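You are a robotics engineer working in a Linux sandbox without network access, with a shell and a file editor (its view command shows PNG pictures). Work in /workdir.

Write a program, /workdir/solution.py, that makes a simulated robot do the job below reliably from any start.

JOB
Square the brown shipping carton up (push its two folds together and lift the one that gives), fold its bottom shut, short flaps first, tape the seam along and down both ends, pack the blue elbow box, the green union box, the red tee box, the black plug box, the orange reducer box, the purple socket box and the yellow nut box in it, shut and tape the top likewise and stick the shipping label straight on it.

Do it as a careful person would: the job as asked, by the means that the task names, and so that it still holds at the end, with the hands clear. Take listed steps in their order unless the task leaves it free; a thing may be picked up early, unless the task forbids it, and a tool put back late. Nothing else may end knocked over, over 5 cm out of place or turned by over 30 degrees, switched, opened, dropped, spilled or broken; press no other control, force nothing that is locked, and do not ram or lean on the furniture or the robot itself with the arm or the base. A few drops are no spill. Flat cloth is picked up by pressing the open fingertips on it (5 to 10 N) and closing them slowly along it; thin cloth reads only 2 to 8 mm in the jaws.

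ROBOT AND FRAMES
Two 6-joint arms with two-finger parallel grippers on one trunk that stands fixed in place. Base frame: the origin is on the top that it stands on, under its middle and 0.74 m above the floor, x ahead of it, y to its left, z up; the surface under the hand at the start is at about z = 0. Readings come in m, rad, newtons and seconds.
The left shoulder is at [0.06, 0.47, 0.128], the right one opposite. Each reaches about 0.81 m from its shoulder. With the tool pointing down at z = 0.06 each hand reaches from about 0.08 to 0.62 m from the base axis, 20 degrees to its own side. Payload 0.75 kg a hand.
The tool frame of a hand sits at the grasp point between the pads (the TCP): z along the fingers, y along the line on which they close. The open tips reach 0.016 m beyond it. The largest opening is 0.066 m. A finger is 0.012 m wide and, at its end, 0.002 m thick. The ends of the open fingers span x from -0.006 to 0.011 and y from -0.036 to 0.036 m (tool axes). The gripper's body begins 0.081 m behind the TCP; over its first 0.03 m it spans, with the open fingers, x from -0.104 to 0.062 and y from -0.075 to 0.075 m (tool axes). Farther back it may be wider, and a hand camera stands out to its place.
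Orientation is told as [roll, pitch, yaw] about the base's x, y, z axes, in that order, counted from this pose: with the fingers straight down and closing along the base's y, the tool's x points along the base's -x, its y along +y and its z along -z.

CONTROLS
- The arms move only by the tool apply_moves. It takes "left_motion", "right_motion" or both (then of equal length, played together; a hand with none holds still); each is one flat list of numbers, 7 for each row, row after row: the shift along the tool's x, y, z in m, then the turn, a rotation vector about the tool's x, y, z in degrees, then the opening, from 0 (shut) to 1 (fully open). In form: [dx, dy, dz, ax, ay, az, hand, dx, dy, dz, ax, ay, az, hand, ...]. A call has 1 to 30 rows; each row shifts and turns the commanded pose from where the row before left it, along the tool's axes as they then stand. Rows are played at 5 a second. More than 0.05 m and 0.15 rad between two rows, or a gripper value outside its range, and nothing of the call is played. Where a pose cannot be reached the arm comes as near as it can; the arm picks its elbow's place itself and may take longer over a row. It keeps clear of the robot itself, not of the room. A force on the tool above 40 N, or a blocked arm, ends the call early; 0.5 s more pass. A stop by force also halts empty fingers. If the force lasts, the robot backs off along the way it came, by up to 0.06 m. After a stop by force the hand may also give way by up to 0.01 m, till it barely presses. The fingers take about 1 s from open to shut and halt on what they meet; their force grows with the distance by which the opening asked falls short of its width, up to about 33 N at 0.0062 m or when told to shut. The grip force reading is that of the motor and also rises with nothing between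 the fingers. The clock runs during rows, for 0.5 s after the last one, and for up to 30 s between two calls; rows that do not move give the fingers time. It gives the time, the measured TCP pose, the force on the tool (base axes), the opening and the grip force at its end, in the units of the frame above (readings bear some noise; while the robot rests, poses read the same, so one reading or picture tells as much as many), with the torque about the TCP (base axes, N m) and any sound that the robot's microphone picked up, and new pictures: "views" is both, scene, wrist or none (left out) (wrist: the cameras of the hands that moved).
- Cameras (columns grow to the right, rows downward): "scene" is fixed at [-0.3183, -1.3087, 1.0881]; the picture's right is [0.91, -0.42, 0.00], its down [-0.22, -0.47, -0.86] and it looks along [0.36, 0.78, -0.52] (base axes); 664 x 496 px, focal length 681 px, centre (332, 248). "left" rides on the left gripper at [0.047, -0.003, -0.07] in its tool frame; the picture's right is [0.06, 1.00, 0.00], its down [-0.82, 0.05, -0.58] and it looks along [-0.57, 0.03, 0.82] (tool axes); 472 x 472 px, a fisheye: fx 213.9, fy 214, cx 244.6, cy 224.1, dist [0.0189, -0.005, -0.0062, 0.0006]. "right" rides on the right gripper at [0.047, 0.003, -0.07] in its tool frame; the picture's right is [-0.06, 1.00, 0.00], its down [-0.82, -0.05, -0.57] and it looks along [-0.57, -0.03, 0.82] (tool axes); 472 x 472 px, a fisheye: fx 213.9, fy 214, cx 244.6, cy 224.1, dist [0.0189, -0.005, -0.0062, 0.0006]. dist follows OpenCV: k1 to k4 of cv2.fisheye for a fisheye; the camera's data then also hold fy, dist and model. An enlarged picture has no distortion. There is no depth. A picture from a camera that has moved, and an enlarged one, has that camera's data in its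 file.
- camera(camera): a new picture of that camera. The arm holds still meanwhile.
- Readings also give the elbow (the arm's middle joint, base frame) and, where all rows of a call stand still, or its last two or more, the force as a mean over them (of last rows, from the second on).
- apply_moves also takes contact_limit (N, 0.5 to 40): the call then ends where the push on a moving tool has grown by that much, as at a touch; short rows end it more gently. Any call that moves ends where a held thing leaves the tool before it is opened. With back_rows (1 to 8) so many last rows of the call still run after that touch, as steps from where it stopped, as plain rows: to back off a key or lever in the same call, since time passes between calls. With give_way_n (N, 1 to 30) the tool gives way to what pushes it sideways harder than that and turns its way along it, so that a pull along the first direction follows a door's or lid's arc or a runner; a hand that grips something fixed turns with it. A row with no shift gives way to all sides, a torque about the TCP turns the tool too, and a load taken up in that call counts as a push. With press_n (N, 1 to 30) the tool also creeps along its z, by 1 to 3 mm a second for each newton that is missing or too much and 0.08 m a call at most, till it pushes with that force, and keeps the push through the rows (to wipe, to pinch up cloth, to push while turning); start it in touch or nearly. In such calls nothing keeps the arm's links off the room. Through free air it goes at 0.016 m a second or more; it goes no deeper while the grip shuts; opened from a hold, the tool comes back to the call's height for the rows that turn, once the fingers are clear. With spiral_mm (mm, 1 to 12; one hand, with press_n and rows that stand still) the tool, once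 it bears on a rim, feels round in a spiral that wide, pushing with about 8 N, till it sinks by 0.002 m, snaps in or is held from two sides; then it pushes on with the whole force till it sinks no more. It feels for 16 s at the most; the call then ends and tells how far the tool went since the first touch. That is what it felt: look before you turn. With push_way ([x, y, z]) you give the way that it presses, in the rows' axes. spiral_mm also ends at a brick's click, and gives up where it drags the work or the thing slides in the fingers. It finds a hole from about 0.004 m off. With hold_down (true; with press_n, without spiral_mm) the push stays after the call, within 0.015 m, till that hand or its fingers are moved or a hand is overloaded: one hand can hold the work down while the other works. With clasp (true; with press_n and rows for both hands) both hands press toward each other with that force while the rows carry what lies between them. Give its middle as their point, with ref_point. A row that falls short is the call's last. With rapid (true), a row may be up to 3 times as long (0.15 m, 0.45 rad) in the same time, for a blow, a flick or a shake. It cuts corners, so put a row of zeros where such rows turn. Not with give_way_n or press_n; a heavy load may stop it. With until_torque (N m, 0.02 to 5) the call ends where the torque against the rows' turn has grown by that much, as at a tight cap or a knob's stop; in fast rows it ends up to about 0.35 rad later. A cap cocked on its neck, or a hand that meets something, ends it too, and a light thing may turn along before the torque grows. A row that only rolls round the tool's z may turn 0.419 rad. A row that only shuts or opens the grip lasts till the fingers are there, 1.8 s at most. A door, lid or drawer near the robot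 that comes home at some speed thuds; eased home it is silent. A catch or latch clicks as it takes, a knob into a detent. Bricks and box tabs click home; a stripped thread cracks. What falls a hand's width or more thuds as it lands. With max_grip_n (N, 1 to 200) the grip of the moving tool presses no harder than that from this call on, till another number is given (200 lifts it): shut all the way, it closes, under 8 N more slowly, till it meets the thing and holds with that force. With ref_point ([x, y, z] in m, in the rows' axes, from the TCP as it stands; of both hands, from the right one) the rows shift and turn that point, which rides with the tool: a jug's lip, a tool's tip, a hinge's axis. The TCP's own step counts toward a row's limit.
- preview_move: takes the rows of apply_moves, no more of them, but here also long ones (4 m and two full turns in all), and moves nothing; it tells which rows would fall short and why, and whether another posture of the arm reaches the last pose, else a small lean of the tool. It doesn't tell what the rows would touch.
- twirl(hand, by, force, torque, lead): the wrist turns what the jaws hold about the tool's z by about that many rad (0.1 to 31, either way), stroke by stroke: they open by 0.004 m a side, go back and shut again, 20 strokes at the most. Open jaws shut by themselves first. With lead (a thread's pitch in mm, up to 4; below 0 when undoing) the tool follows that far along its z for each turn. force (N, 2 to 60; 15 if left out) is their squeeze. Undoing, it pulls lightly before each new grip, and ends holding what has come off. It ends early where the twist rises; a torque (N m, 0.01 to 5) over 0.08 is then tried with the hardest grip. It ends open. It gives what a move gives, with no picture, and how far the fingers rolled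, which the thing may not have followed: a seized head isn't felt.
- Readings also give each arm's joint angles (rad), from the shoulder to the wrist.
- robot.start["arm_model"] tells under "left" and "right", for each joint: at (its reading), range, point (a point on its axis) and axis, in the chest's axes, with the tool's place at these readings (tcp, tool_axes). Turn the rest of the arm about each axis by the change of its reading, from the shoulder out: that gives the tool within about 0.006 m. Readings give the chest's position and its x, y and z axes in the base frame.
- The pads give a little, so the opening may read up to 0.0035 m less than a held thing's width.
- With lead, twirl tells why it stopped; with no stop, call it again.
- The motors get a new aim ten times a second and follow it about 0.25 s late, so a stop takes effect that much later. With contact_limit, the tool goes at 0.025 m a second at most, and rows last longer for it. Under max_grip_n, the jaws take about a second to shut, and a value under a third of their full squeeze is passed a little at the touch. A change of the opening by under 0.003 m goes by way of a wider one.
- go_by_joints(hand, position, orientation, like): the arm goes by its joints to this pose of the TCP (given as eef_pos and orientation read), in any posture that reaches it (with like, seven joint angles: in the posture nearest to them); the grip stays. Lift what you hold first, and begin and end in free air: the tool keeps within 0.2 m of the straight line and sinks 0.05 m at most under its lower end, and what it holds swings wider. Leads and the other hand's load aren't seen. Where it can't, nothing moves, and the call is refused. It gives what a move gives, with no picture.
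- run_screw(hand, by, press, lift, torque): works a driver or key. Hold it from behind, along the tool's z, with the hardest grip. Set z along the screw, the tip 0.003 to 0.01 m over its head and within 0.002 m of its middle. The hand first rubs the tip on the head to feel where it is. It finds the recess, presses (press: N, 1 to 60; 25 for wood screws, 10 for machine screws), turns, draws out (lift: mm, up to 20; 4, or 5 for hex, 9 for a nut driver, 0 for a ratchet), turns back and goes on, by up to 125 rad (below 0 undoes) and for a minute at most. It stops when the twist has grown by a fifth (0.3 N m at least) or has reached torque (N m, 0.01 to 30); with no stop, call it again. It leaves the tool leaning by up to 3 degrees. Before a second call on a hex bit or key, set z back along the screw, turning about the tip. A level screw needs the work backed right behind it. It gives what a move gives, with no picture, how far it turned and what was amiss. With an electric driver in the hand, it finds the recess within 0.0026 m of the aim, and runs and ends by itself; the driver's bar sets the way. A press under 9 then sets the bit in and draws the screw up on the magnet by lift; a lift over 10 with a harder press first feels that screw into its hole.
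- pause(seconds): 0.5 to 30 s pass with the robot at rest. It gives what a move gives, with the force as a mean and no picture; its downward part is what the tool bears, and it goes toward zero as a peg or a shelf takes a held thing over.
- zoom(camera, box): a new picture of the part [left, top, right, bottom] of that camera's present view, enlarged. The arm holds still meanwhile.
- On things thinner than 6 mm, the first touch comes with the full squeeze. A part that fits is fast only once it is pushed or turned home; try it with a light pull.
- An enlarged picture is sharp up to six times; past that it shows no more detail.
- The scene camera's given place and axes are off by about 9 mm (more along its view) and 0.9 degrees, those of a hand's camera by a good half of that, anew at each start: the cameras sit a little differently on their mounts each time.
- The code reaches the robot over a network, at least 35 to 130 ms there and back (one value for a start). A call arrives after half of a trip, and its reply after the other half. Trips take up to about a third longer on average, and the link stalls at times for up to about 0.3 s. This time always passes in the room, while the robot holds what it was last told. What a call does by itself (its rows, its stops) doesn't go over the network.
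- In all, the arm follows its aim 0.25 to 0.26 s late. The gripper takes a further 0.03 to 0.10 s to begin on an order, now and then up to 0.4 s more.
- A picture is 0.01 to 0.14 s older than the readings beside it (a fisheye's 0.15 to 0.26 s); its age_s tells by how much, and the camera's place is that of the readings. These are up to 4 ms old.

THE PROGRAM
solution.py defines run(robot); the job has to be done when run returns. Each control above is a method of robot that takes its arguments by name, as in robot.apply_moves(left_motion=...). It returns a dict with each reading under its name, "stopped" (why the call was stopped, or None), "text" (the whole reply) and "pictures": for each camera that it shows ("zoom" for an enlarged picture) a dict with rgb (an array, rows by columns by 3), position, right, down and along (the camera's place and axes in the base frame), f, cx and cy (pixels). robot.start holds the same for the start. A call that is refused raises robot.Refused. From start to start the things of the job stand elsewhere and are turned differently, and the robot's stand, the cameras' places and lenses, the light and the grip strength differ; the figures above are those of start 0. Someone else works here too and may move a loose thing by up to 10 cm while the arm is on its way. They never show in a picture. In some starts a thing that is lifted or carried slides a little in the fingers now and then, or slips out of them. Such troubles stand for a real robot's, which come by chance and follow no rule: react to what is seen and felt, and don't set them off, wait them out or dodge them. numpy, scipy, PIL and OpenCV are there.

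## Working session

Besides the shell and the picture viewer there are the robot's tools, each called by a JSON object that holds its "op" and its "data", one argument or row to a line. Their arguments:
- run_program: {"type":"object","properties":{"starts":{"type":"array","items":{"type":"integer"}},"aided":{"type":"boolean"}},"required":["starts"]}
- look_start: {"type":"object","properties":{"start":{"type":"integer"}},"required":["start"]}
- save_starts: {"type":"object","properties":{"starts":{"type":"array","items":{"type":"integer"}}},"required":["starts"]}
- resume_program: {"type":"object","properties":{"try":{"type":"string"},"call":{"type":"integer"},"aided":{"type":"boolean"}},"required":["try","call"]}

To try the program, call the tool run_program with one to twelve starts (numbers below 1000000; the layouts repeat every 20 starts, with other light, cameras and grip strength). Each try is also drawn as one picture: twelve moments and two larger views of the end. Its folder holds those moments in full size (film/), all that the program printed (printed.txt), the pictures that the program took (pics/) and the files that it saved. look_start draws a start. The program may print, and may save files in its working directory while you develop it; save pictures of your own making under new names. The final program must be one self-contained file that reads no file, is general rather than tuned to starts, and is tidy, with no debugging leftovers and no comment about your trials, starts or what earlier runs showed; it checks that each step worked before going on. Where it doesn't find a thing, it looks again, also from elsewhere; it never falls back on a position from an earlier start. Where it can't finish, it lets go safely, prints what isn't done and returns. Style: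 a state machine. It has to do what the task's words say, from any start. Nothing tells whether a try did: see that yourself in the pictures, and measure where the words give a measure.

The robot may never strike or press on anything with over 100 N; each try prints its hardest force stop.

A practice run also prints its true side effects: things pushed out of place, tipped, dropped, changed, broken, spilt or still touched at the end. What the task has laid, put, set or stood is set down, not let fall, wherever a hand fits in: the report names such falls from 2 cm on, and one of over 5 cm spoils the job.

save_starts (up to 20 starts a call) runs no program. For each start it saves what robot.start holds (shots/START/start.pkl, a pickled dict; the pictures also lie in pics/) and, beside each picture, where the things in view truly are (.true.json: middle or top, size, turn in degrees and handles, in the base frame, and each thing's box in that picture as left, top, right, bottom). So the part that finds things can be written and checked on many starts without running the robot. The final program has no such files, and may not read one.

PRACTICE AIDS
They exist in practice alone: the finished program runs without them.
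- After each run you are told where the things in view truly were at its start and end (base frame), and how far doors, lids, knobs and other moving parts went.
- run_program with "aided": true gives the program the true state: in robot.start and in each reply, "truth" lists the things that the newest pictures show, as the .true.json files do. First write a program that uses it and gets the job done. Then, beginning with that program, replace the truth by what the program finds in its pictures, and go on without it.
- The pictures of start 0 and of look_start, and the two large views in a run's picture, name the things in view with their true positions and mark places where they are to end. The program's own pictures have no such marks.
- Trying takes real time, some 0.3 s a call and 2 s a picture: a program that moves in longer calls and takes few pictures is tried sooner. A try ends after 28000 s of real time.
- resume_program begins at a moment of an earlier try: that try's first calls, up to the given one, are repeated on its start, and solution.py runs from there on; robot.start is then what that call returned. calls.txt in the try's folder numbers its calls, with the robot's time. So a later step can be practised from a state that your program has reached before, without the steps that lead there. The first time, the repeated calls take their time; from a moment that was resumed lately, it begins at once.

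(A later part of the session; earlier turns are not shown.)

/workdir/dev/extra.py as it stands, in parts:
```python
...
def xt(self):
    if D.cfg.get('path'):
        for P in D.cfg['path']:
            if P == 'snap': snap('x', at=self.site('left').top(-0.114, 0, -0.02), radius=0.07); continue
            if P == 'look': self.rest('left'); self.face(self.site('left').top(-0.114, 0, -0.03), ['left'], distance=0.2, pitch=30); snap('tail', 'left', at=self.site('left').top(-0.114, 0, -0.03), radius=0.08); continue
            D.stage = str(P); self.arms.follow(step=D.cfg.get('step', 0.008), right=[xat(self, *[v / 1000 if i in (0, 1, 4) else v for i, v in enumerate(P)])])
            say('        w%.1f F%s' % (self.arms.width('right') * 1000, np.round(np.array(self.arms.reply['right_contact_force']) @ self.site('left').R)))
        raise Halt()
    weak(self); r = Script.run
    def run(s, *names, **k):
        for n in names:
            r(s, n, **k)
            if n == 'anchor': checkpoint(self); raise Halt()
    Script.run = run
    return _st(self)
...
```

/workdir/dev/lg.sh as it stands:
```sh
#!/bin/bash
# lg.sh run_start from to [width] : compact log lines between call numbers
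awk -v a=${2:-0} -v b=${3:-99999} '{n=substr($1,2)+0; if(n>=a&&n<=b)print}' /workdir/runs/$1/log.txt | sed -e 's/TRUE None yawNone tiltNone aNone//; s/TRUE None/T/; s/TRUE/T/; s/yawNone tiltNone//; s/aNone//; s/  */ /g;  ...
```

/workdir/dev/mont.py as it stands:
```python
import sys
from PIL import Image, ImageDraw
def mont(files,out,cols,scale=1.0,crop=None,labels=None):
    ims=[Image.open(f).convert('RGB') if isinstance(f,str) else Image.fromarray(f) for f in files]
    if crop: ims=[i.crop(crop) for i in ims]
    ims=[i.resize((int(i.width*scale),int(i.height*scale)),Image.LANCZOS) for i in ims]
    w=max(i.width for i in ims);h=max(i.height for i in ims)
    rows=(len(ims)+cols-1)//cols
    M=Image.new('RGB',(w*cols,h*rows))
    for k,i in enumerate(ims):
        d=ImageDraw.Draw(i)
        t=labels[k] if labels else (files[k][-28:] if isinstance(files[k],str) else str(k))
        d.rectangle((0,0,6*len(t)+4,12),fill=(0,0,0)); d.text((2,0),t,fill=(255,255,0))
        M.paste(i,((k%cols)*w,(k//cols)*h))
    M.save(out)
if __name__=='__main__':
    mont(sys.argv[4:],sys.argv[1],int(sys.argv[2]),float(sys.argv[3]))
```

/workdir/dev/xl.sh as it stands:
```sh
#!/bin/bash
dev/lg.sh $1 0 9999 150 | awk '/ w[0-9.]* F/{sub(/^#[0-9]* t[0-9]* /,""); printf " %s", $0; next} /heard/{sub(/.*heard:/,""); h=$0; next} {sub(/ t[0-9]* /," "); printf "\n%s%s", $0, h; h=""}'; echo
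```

{"op": "resume_program", "data": {
  "try": "075_start7",
  "call": 256,
  "aided": true
}}

```text
start 7: the program ran to its end; ended at 498 s after 18 calls; force stops 0; side effects: order carton back bottom is still touched; oc gun is still touched; oc gun does not stay where it was left; picture: runs/077_start7/film.png
truly, at the start (base frame, m): brown shipping carton middle [0.316, 0.112, 0.002], turned -82.0 degrees; blue elbow box middle [0.144, 0.215, 0.018], turned -134.0 degrees; brown shipping carton inside top [0.272, 0.105, 0.079], turned -82.0 degrees; green union box middle [0.438, 0.267, 0.018], turned -160.0 degrees; red tee box middle [0.499, 0.354, 0.018], turned 154.0 degrees; black plug box middle [0.404, 0.491, 0.018], turned 49.0 degrees; orange reducer box middle [0.1, 0.298, 0.018], turned -158.0 degrees; purple socket box middle [0.275, 0.377, 0.018], turned 20.0 degrees; yellow nut box middle [0.305, 0.284, 0.018], turned -18.0 degrees; shipping label middle [0.214, -0.229, 0.075], turned -85.0 degrees; red tape gun middle [0.377, -0.402, 0.029], turned 4.0 degrees; label feeder middle [0.24, -0.227, 0.038], turned -85.0 degrees; brown shipping carton left wall middle [0.312, 0.146, 0.008], turned to 2.0 degrees (shut 90.0, open 0.0); brown shipping carton left bottom flap middle [0.228, 0.135, 0.008], turned to 0.0 degrees (shut 90.0, open 0.0); brown shipping carton left top flap middle [0.396, 0.158, 0.008], turned to 0.0 degrees (shut 90.0, open 0.0); brown shipping carton front bottom flap middle [0.229, 0.099, 0.002], turned to 0.0 degrees (shut 90.0, open 0.0)
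truly, at the end (base frame, m): brown shipping carton middle [0.289, -0.056, 0.126], turned -52.0 degrees; blue elbow box middle [0.084, 0.176, 0.018], turned -59.0 degrees; brown shipping carton inside top [0.349, -0.008, 0.171], turned -52.0 degrees; green union box middle [0.446, 0.282, 0.018], turned 150.0 degrees; red tee box middle [0.499, 0.354, 0.018], turned 154.0 degrees; black plug box middle [0.404, 0.491, 0.018], turned 49.0 degrees; orange reducer box middle [0.1, 0.298, 0.018], turned -158.0 degrees; purple socket box middle [0.275, 0.377, 0.018], turned 20.0 degrees; shipping label middle [0.214, -0.229, 0.075], turned -85.0 degrees; brown shipping carton back bottom flap middle [0.384, 0.011, 0.177], turned to 90.3 degrees (shut 90.0, open 0.0); brown shipping carton back wall middle [0.414, 0.034, 0.126], turned to 92.6 degrees (shut 90.0, open 0.0); brown shipping carton right bottom flap middle [0.398, -0.068, 0.173], turned to 90.0 degrees (shut 90.0, open 0.0); red tape gun middle [0.229, 0.144, 0.242], turned -50.0 degrees; brown shipping carton front bottom flap middle [0.319, -0.032, 0.177], turned to 90.3 degrees (shut 90.0, open 0.0); brown shipping carton left bottom flap middle [0.304, 0.046, 0.173], turned to 90.0 degrees (shut 90.0, open 0.0); brown shipping carton right wall middle [0.421, -0.098, 0.126], turned to 87.4 degrees (shut 90.0, open 0.0)
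truly, parts that move: brown shipping carton left wall turns from 90 (shut) to 0 (open) degrees: 2 at the start, 2 to 2 on the way, 2 at the end; brown shipping carton left bottom flap turns from 90 (shut) to 0 (open) degrees: 0 at the start, 0 to 90 on the way, 90 at the end; brown shipping carton left top flap turns from 90 (shut) to 0 (open) degrees: 0 at the start, 0 to 0 on the way, 0 at the end; brown shipping carton front bottom flap turns from 90 (shut) to 0 (open) degrees: 0 at the start, 0 to 90.3 on the way, 90.3 at the end; brown shipping carton back bottom flap turns from 90 (shut) to 0 (open) degrees: 90.2 at the start, 90.2 to 90.3 on the way, 90.3 at the end; brown shipping carton back wall turns from 90 (shut) to 0 (open) degrees: 92.6 at the start, 92.6 to 92.6 on the way, 92.6 at the end; brown shipping carton right bottom flap turns from 90 (shut) to 0 (open) degrees: 90 at the start, 90 to 90 on the way, 90 at the end; brown shipping carton right wall turns from 90 (shut) to 0 (open) degrees: 87.4 at the start, 87.4 to 87.4 on the way, 87.4 at the end
CRASH Halt()
```

```bash
cd /workdir && dev/xl.sh 077_start7; python3 dev/mont.py tmp/m1.png 2 1 runs/077_start7/looks/*_x.jpg
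```

```text
#256 ===== tape cpu 1 pics 0 real 0
#257 [-105, -12, 12] roller[-103 11 12] rot[4 -11 -1] r[1 -6 18] w22  rip w21.6 F[7. -6. 5.]
#258 [-120, -11, 18] roller[-119 7 7] rot[3 -18 -1] r[-2 -3 11] w22  w21.6 F[9. -10. 1.]
#259 [-130, -8, 26] roller[-120 7 4] rot[2 -28 -1] r[3 -2 4] w22  w21.6 F[12. -11. -2.]
#260 [-140, -8, 30] roller[-144 2 -9] rot[0 -29 1] r[0 1 -6] w22  w21.6 F[14. -12. -8.]
#261 [-148, -8, 34] roller[-152 3 -9] rot[0 -33 1] r[0 1 -6] w22  w21.6 F[14. -13. -6.]
#262 [-156, -8, 38] roller[-161 2 -11] rot[0 -37 1] r[-1 1 -7] w22  w21.6 F[16. -14. -7.]
#263 [-164, -8, 42] roller[-168 3 -11] rot[0 -41 1] r[0 1 -8] w22  w21.6 F[18. -13. -6.]
#264 [-172, -8, 46] roller[-175 3 -12] rot[0 -45 1] r[-1 1 -8] w22  w21.6 F[17. -14. -7.]
#265 snap x T [352 -11 126] yaw-52.0 tilt90 a87 bB90 fB90 lB90 rB90
#266 [-150, -10, 54] roller[-150 4 -15] rot[0 -53 1] r[2 -1 -9] w22  w21.6 F[-20. 15. -6.]
#267 [-135, -14, 55] roller[-135 5 -17] rot[0 -54 1] r[3 0 -8] w22  w21.6 F[-19. 16. -4.]
#268 [-125, -16, 55] roller[-128 5 -22] rot[1 -53 1] r[2 0 -7] w22  w22.0 F[-18. 15. -5.]
#269 [-115, -18, 55] roller[-128 2 -27] rot[1 -50 2] r[-4 1 -5] w22  w22.3 F[-20. 15. -5.]
#270 [-108, -20, 55] roller[-128 2 -36] rot[1 -48 2] r[-5 1 -6] w23  w22.9 F[-20. 14. -4.]
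#271 [-108, -30, 55] roller[-128 1 -50] rot[0 -48 3] r[-3 0 -8] w23  w23.1 F[-4. 0. 2.]
#272 [-108, -40, 55] roller[-128 4 -59] rot[1 -47 2] r[-3 0 -7] w23  w23.1 F[-4. 1. 2.]
#273 [-108, -50, 55] roller[-128 3 -70] rot[1 -47 2] r[-2 0 -7] w23  w23.0 F[-5. 2. 3.]
#274 snap x T [352 -11 126] yaw-52.0 tilt90 a87 bB90 fB90 lB90 rB90
#274 CRASH Halt() <st:xt:16 < sol:do_tape:2975 < sol:step:3064 < sol:job_step:3230 < sol:run:3078 < sol:run:3268
#274 END cpu 1 pics 2 real 60 {}
```

View /workdir/tmp/m1.png

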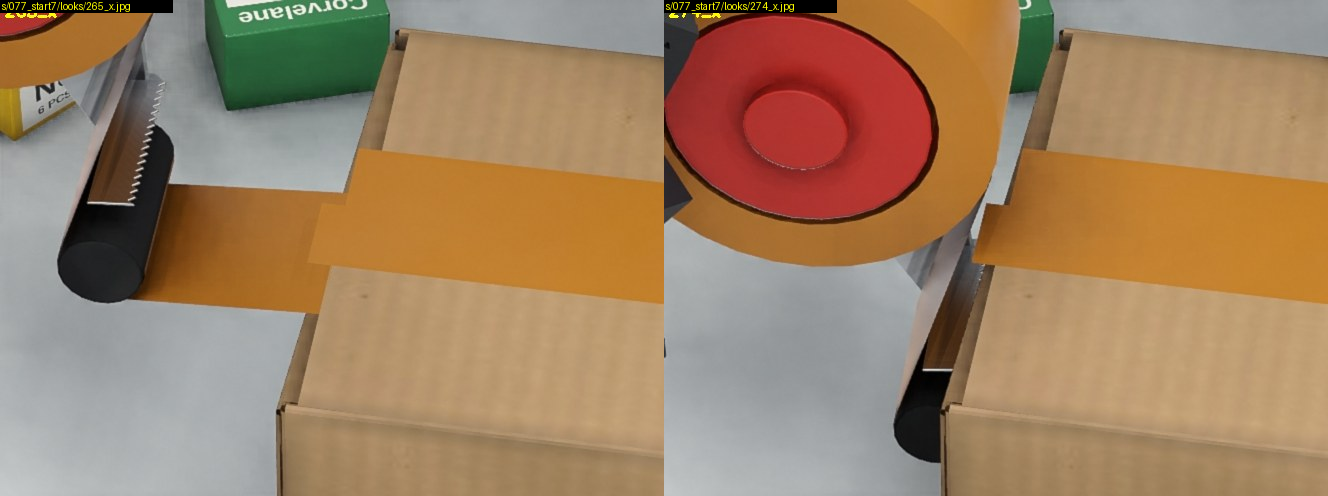

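```bash
cd /workdir && cat > tmp/cfg.json <<'E'
{"truth":0,"path":[[-105,-12,12],[-120,-11,18],[-132,-8,26],[-145,-8,36],[-140,-11,52],[-122,-14,52],[-122,-14,52,-6],[-122,-14,52,-12],[-122,-14,52,-16],[-122,-24,52,-16],[-122,-34,52,-16],[-122,-44,52,-16],[-122,-44,52,-4],[-126,-48,52],[-124,-66,48],[-120,-68,42],[-120,-68,36],[-150,-50,35],[-150,40,20],[-100,80,6],[-60,90,0],"look"]}
E
sed -i "s/if P == 'look': self.rest('left');/if P == 'look': self.withdraw('left'); self.rest('right'); self.rest('left');/" dev/extra.py
```

```text
(no output)
```

{"op": "resume_program", "data": {
  "try": "075_start7",
  "call": 256,
  "aided": true
}}

```text
start 7: the program ran to its end; ended at 531 s after 28 calls; force stops 0; side effects: oc gun is still touched; picture: runs/078_start7/film.png
truly, at the start (base frame, m): brown shipping carton middle [0.316, 0.112, 0.002], turned -82.0 degrees; blue elbow box middle [0.144, 0.215, 0.018], turned -134.0 degrees; brown shipping carton inside top [0.272, 0.105, 0.079], turned -82.0 degrees; green union box middle [0.438, 0.267, 0.018], turned -160.0 degrees; red tee box middle [0.499, 0.354, 0.018], turned 154.0 degrees; black plug box middle [0.404, 0.491, 0.018], turned 49.0 degrees; orange reducer box middle [0.1, 0.298, 0.018], turned -158.0 degrees; purple socket box middle [0.275, 0.377, 0.018], turned 20.0 degrees; yellow nut box middle [0.305, 0.284, 0.018], turned -18.0 degrees; shipping label middle [0.214, -0.229, 0.075], turned -85.0 degrees; red tape gun middle [0.377, -0.402, 0.029], turned 4.0 degrees; label feeder middle [0.24, -0.227, 0.038], turned -85.0 degrees; brown shipping carton left wall middle [0.312, 0.146, 0.008], turned to 2.0 degrees (shut 90.0, open 0.0); brown shipping carton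 left bottom flap middle [0.228, 0.135, 0.008], turned to 0.0 degrees (shut 90.0, open 0.0); brown shipping carton left top flap middle [0.396, 0.158, 0.008], turned to 0.0 degrees (shut 90.0, open 0.0); brown shipping carton front bottom flap middle [0.229, 0.099, 0.002], turned to 0.0 degrees (shut 90.0, open 0.0)
truly, at the end (base frame, m): brown shipping carton middle [0.291, -0.055, 0.127], turned -51.0 degrees; blue elbow box middle [0.084, 0.176, 0.018], turned -59.0 degrees; brown shipping carton inside top [0.351, -0.007, 0.171], turned -51.0 degrees; green union box middle [0.446, 0.282, 0.018], turned 150.0 degrees; red tee box middle [0.499, 0.354, 0.018], turned 154.0 degrees; black plug box middle [0.404, 0.491, 0.018], turned 49.0 degrees; orange reducer box middle [0.1, 0.298, 0.018], turned -158.0 degrees; purple socket box middle [0.275, 0.377, 0.018], turned 20.0 degrees; yellow nut box middle [0.372, 0.339, 0.018], turned 1.0 degrees; shipping label middle [0.214, -0.229, 0.075], turned -85.0 degrees; red tape gun middle [0.315, -0.435, 0.163], turned 179.0 degrees; brown shipping carton left wall middle [0.283, 0.078, 0.127], turned to 87.4 degrees (shut 90.0, open 0.0); brown shipping carton left bottom flap middle [0.305, 0.047, 0.173], turned to 89.9 degrees (shut 90.0, open 0.0); brown shipping carton left top flap middle [0.283, 0.078, 0.042], turned to 0.0 degrees (shut 90.0, open 0.0); brown shipping carton back bottom flap middle [0.385, 0.013, 0.177], turned to 90.2 degrees (shut 90.0, open 0.0); brown shipping carton front bottom flap middle [0.321, -0.031, 0.177], turned to 90.2 degrees (shut 90.0, open 0.0)
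truly, parts that move: brown shipping carton left wall turns from 90 (shut) to 0 (open) degrees: 2 at the start, 2 to 87.4 on the way, 87.4 at the end; brown shipping carton left bottom flap turns from 90 (shut) to 0 (open) degrees: 0 at the start, 0 to 90 on the way, 89.9 at the end; brown shipping carton left top flap turns from 90 (shut) to 0 (open) degrees: 0 at the start, 0 to 0 on the way, 0 at the end; brown shipping carton front bottom flap turns from 90 (shut) to 0 (open) degrees: 0 at the start, 0 to 90.3 on the way, 90.2 at the end; brown shipping carton back bottom flap turns from 90 (shut) to 0 (open) degrees: 90.2 at the start, 90.2 to 90.3 on the way, 90.2 at the end; brown shipping carton back wall turns from 90 (shut) to 0 (open) degrees: 92.6 at the start, 92.6 to 92.6 on the way, 92.6 at the end; brown shipping carton right bottom flap turns from 90 (shut) to 0 (open) degrees: 90 at the start, 89.9 to 90 on the way, 89.9 at the end; brown shipping carton right wall turns from 90 (shut) to 0 (open) degrees: 87.4 at the start, 87.4 to 87.4 on the way, 87.4 at the end
CRASH Halt()
```

```bash
cd /workdir && dev/xl.sh 078_start7; python3 dev/mont.py tmp/m1.png 2 1 runs/078_start7/looks/*_tail.jpg
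```

```text
#256 ===== tape cpu 1 pics 0 real 0
#257 [-105, -12, 12] roller[-101 11 12] rot[4 -12 0] r[1 -7 18] w22  rip w21.6 F[8. -7. 5.]
#258 [-120, -11, 18] roller[-119 8 7] rot[3 -18 0] r[-1 -3 11] w22  w21.6 F[10. -10. 1.]
#259 [-132, -8, 26] roller[-122 9 4] rot[2 -28 0] r[4 -2 3] w22  w21.6 F[13. -11. -2.]
#260 [-145, -8, 36] roller[-148 5 -10] rot[0 -35 2] r[0 2 -7] w22  w21.6 F[15. -13. -8.]
#261 [-140, -11, 52] roller[-143 6 -15] rot[1 -50 2] r[1 2 -7] w22  w21.6 F[16. -13. -5.]
#262 [-122, -14, 52] roller[-128 5 -20] rot[1 -50 2] r[0 1 -7] w22  w21.6 F[-19. 16. -4.]
#263 [-122, -14, 52, -6] roller[-128 4 -21] rot[1 -50 4] r[-4 1 -8] w23  w23.0 F[-20. 13. -6.]
#264 [-122, -14, 52, -12] roller[-130 4 -22] rot[1 -50 5] r[-6 1 -8] w24  rip w24.5 F[-17. 11. -8.]
#265 [-122, -14, 52, -16] roller[-130 4 -23] rot[1 -50 6] r[-9 2 -9] w26  w25.7 F[-15. 9. -8.]
#266 [-122, -24, 52, -16] roller[-129 5 -28] rot[1 -50 7] r[-8 2 -6] w26  w25.7 F[-7. 0. 3.]
#267 [-122, -34, 52, -16] roller[-129 5 -38] rot[1 -50 6] r[-8 1 -5] w26  w25.8 F[-7. 1. 2.]
#268 [-122, -44, 52, -16] roller[-130 5 -50] rot[1 -50 6] r[-8 1 -6] w26  rip w25.8 F[-7. 1. 3.]
#269 [-122, -44, 52, -4] roller[-155 11 -71] rot[2 -39 5] r[-1 0 -5] w26  w26.2 F[12. -11. -2.]
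#270 [-126, -48, 52] roller[-169 12 -82] rot[3 -36 4] r[0 0 -6] w26  w26.2 F[13. -11. -3.]
#271 [-124, -66, 48] roller[-168 12 -97] rot[2 -32 5] r[2 -2 -5] w26  w26.0 F[-17. 14. -7.]
#272 [-120, -68, 42] roller[-167 11 -95] rot[3 -27 5] r[0 -1 -8] w26  w25.9 F[-16. 14. -6.]
#273 [-120, -68, 36] roller[-177 10 -88] rot[3 -20 5] r[-5 1 -5] w26  w25.9 F[-18. 13. -6.]
#274 [-150, -50, 35] roller[-186 14 -69] rot[3 -24 5] r[0 0 -8] w24  w24.1 F[15. -12. -5.]
#275 [-150, 40, 20] roller[-177 20 33] rot[4 -12 2] r[2 1 -5] w24  snap w23.7 F[-2. 1. -12.]
#276 [-100, 80, 6] roller[-110 18 75] rot[4 -4 1] r[1 2 -7] w22  w21.9 F[-12. 14. -2.]
#277 [-60, 90, 0] roller[-68 19 85] rot[4 2 0] r[1 2 -7] w22  w21.8 F[-10. 14. -1.]
#278 [-60, 90, 0] roller[-67 16 83] rot[4 1 0] l[0 2 2] w0 
#281 go l 0.98 q[-1. -0.5 2.2 -0. 0.6 0. ]
#284 snap tail T yaw-51.0 tilt90 a87 bB90 fB90 lB90
#284 CRASH Halt() <st:xt:16 < sol:do_tape:2975 < sol:step:3064 < sol:job_step:3230 < sol:run:3078 < sol:run:3268
#284 END cpu 2 pics 1 real 149 {}
```

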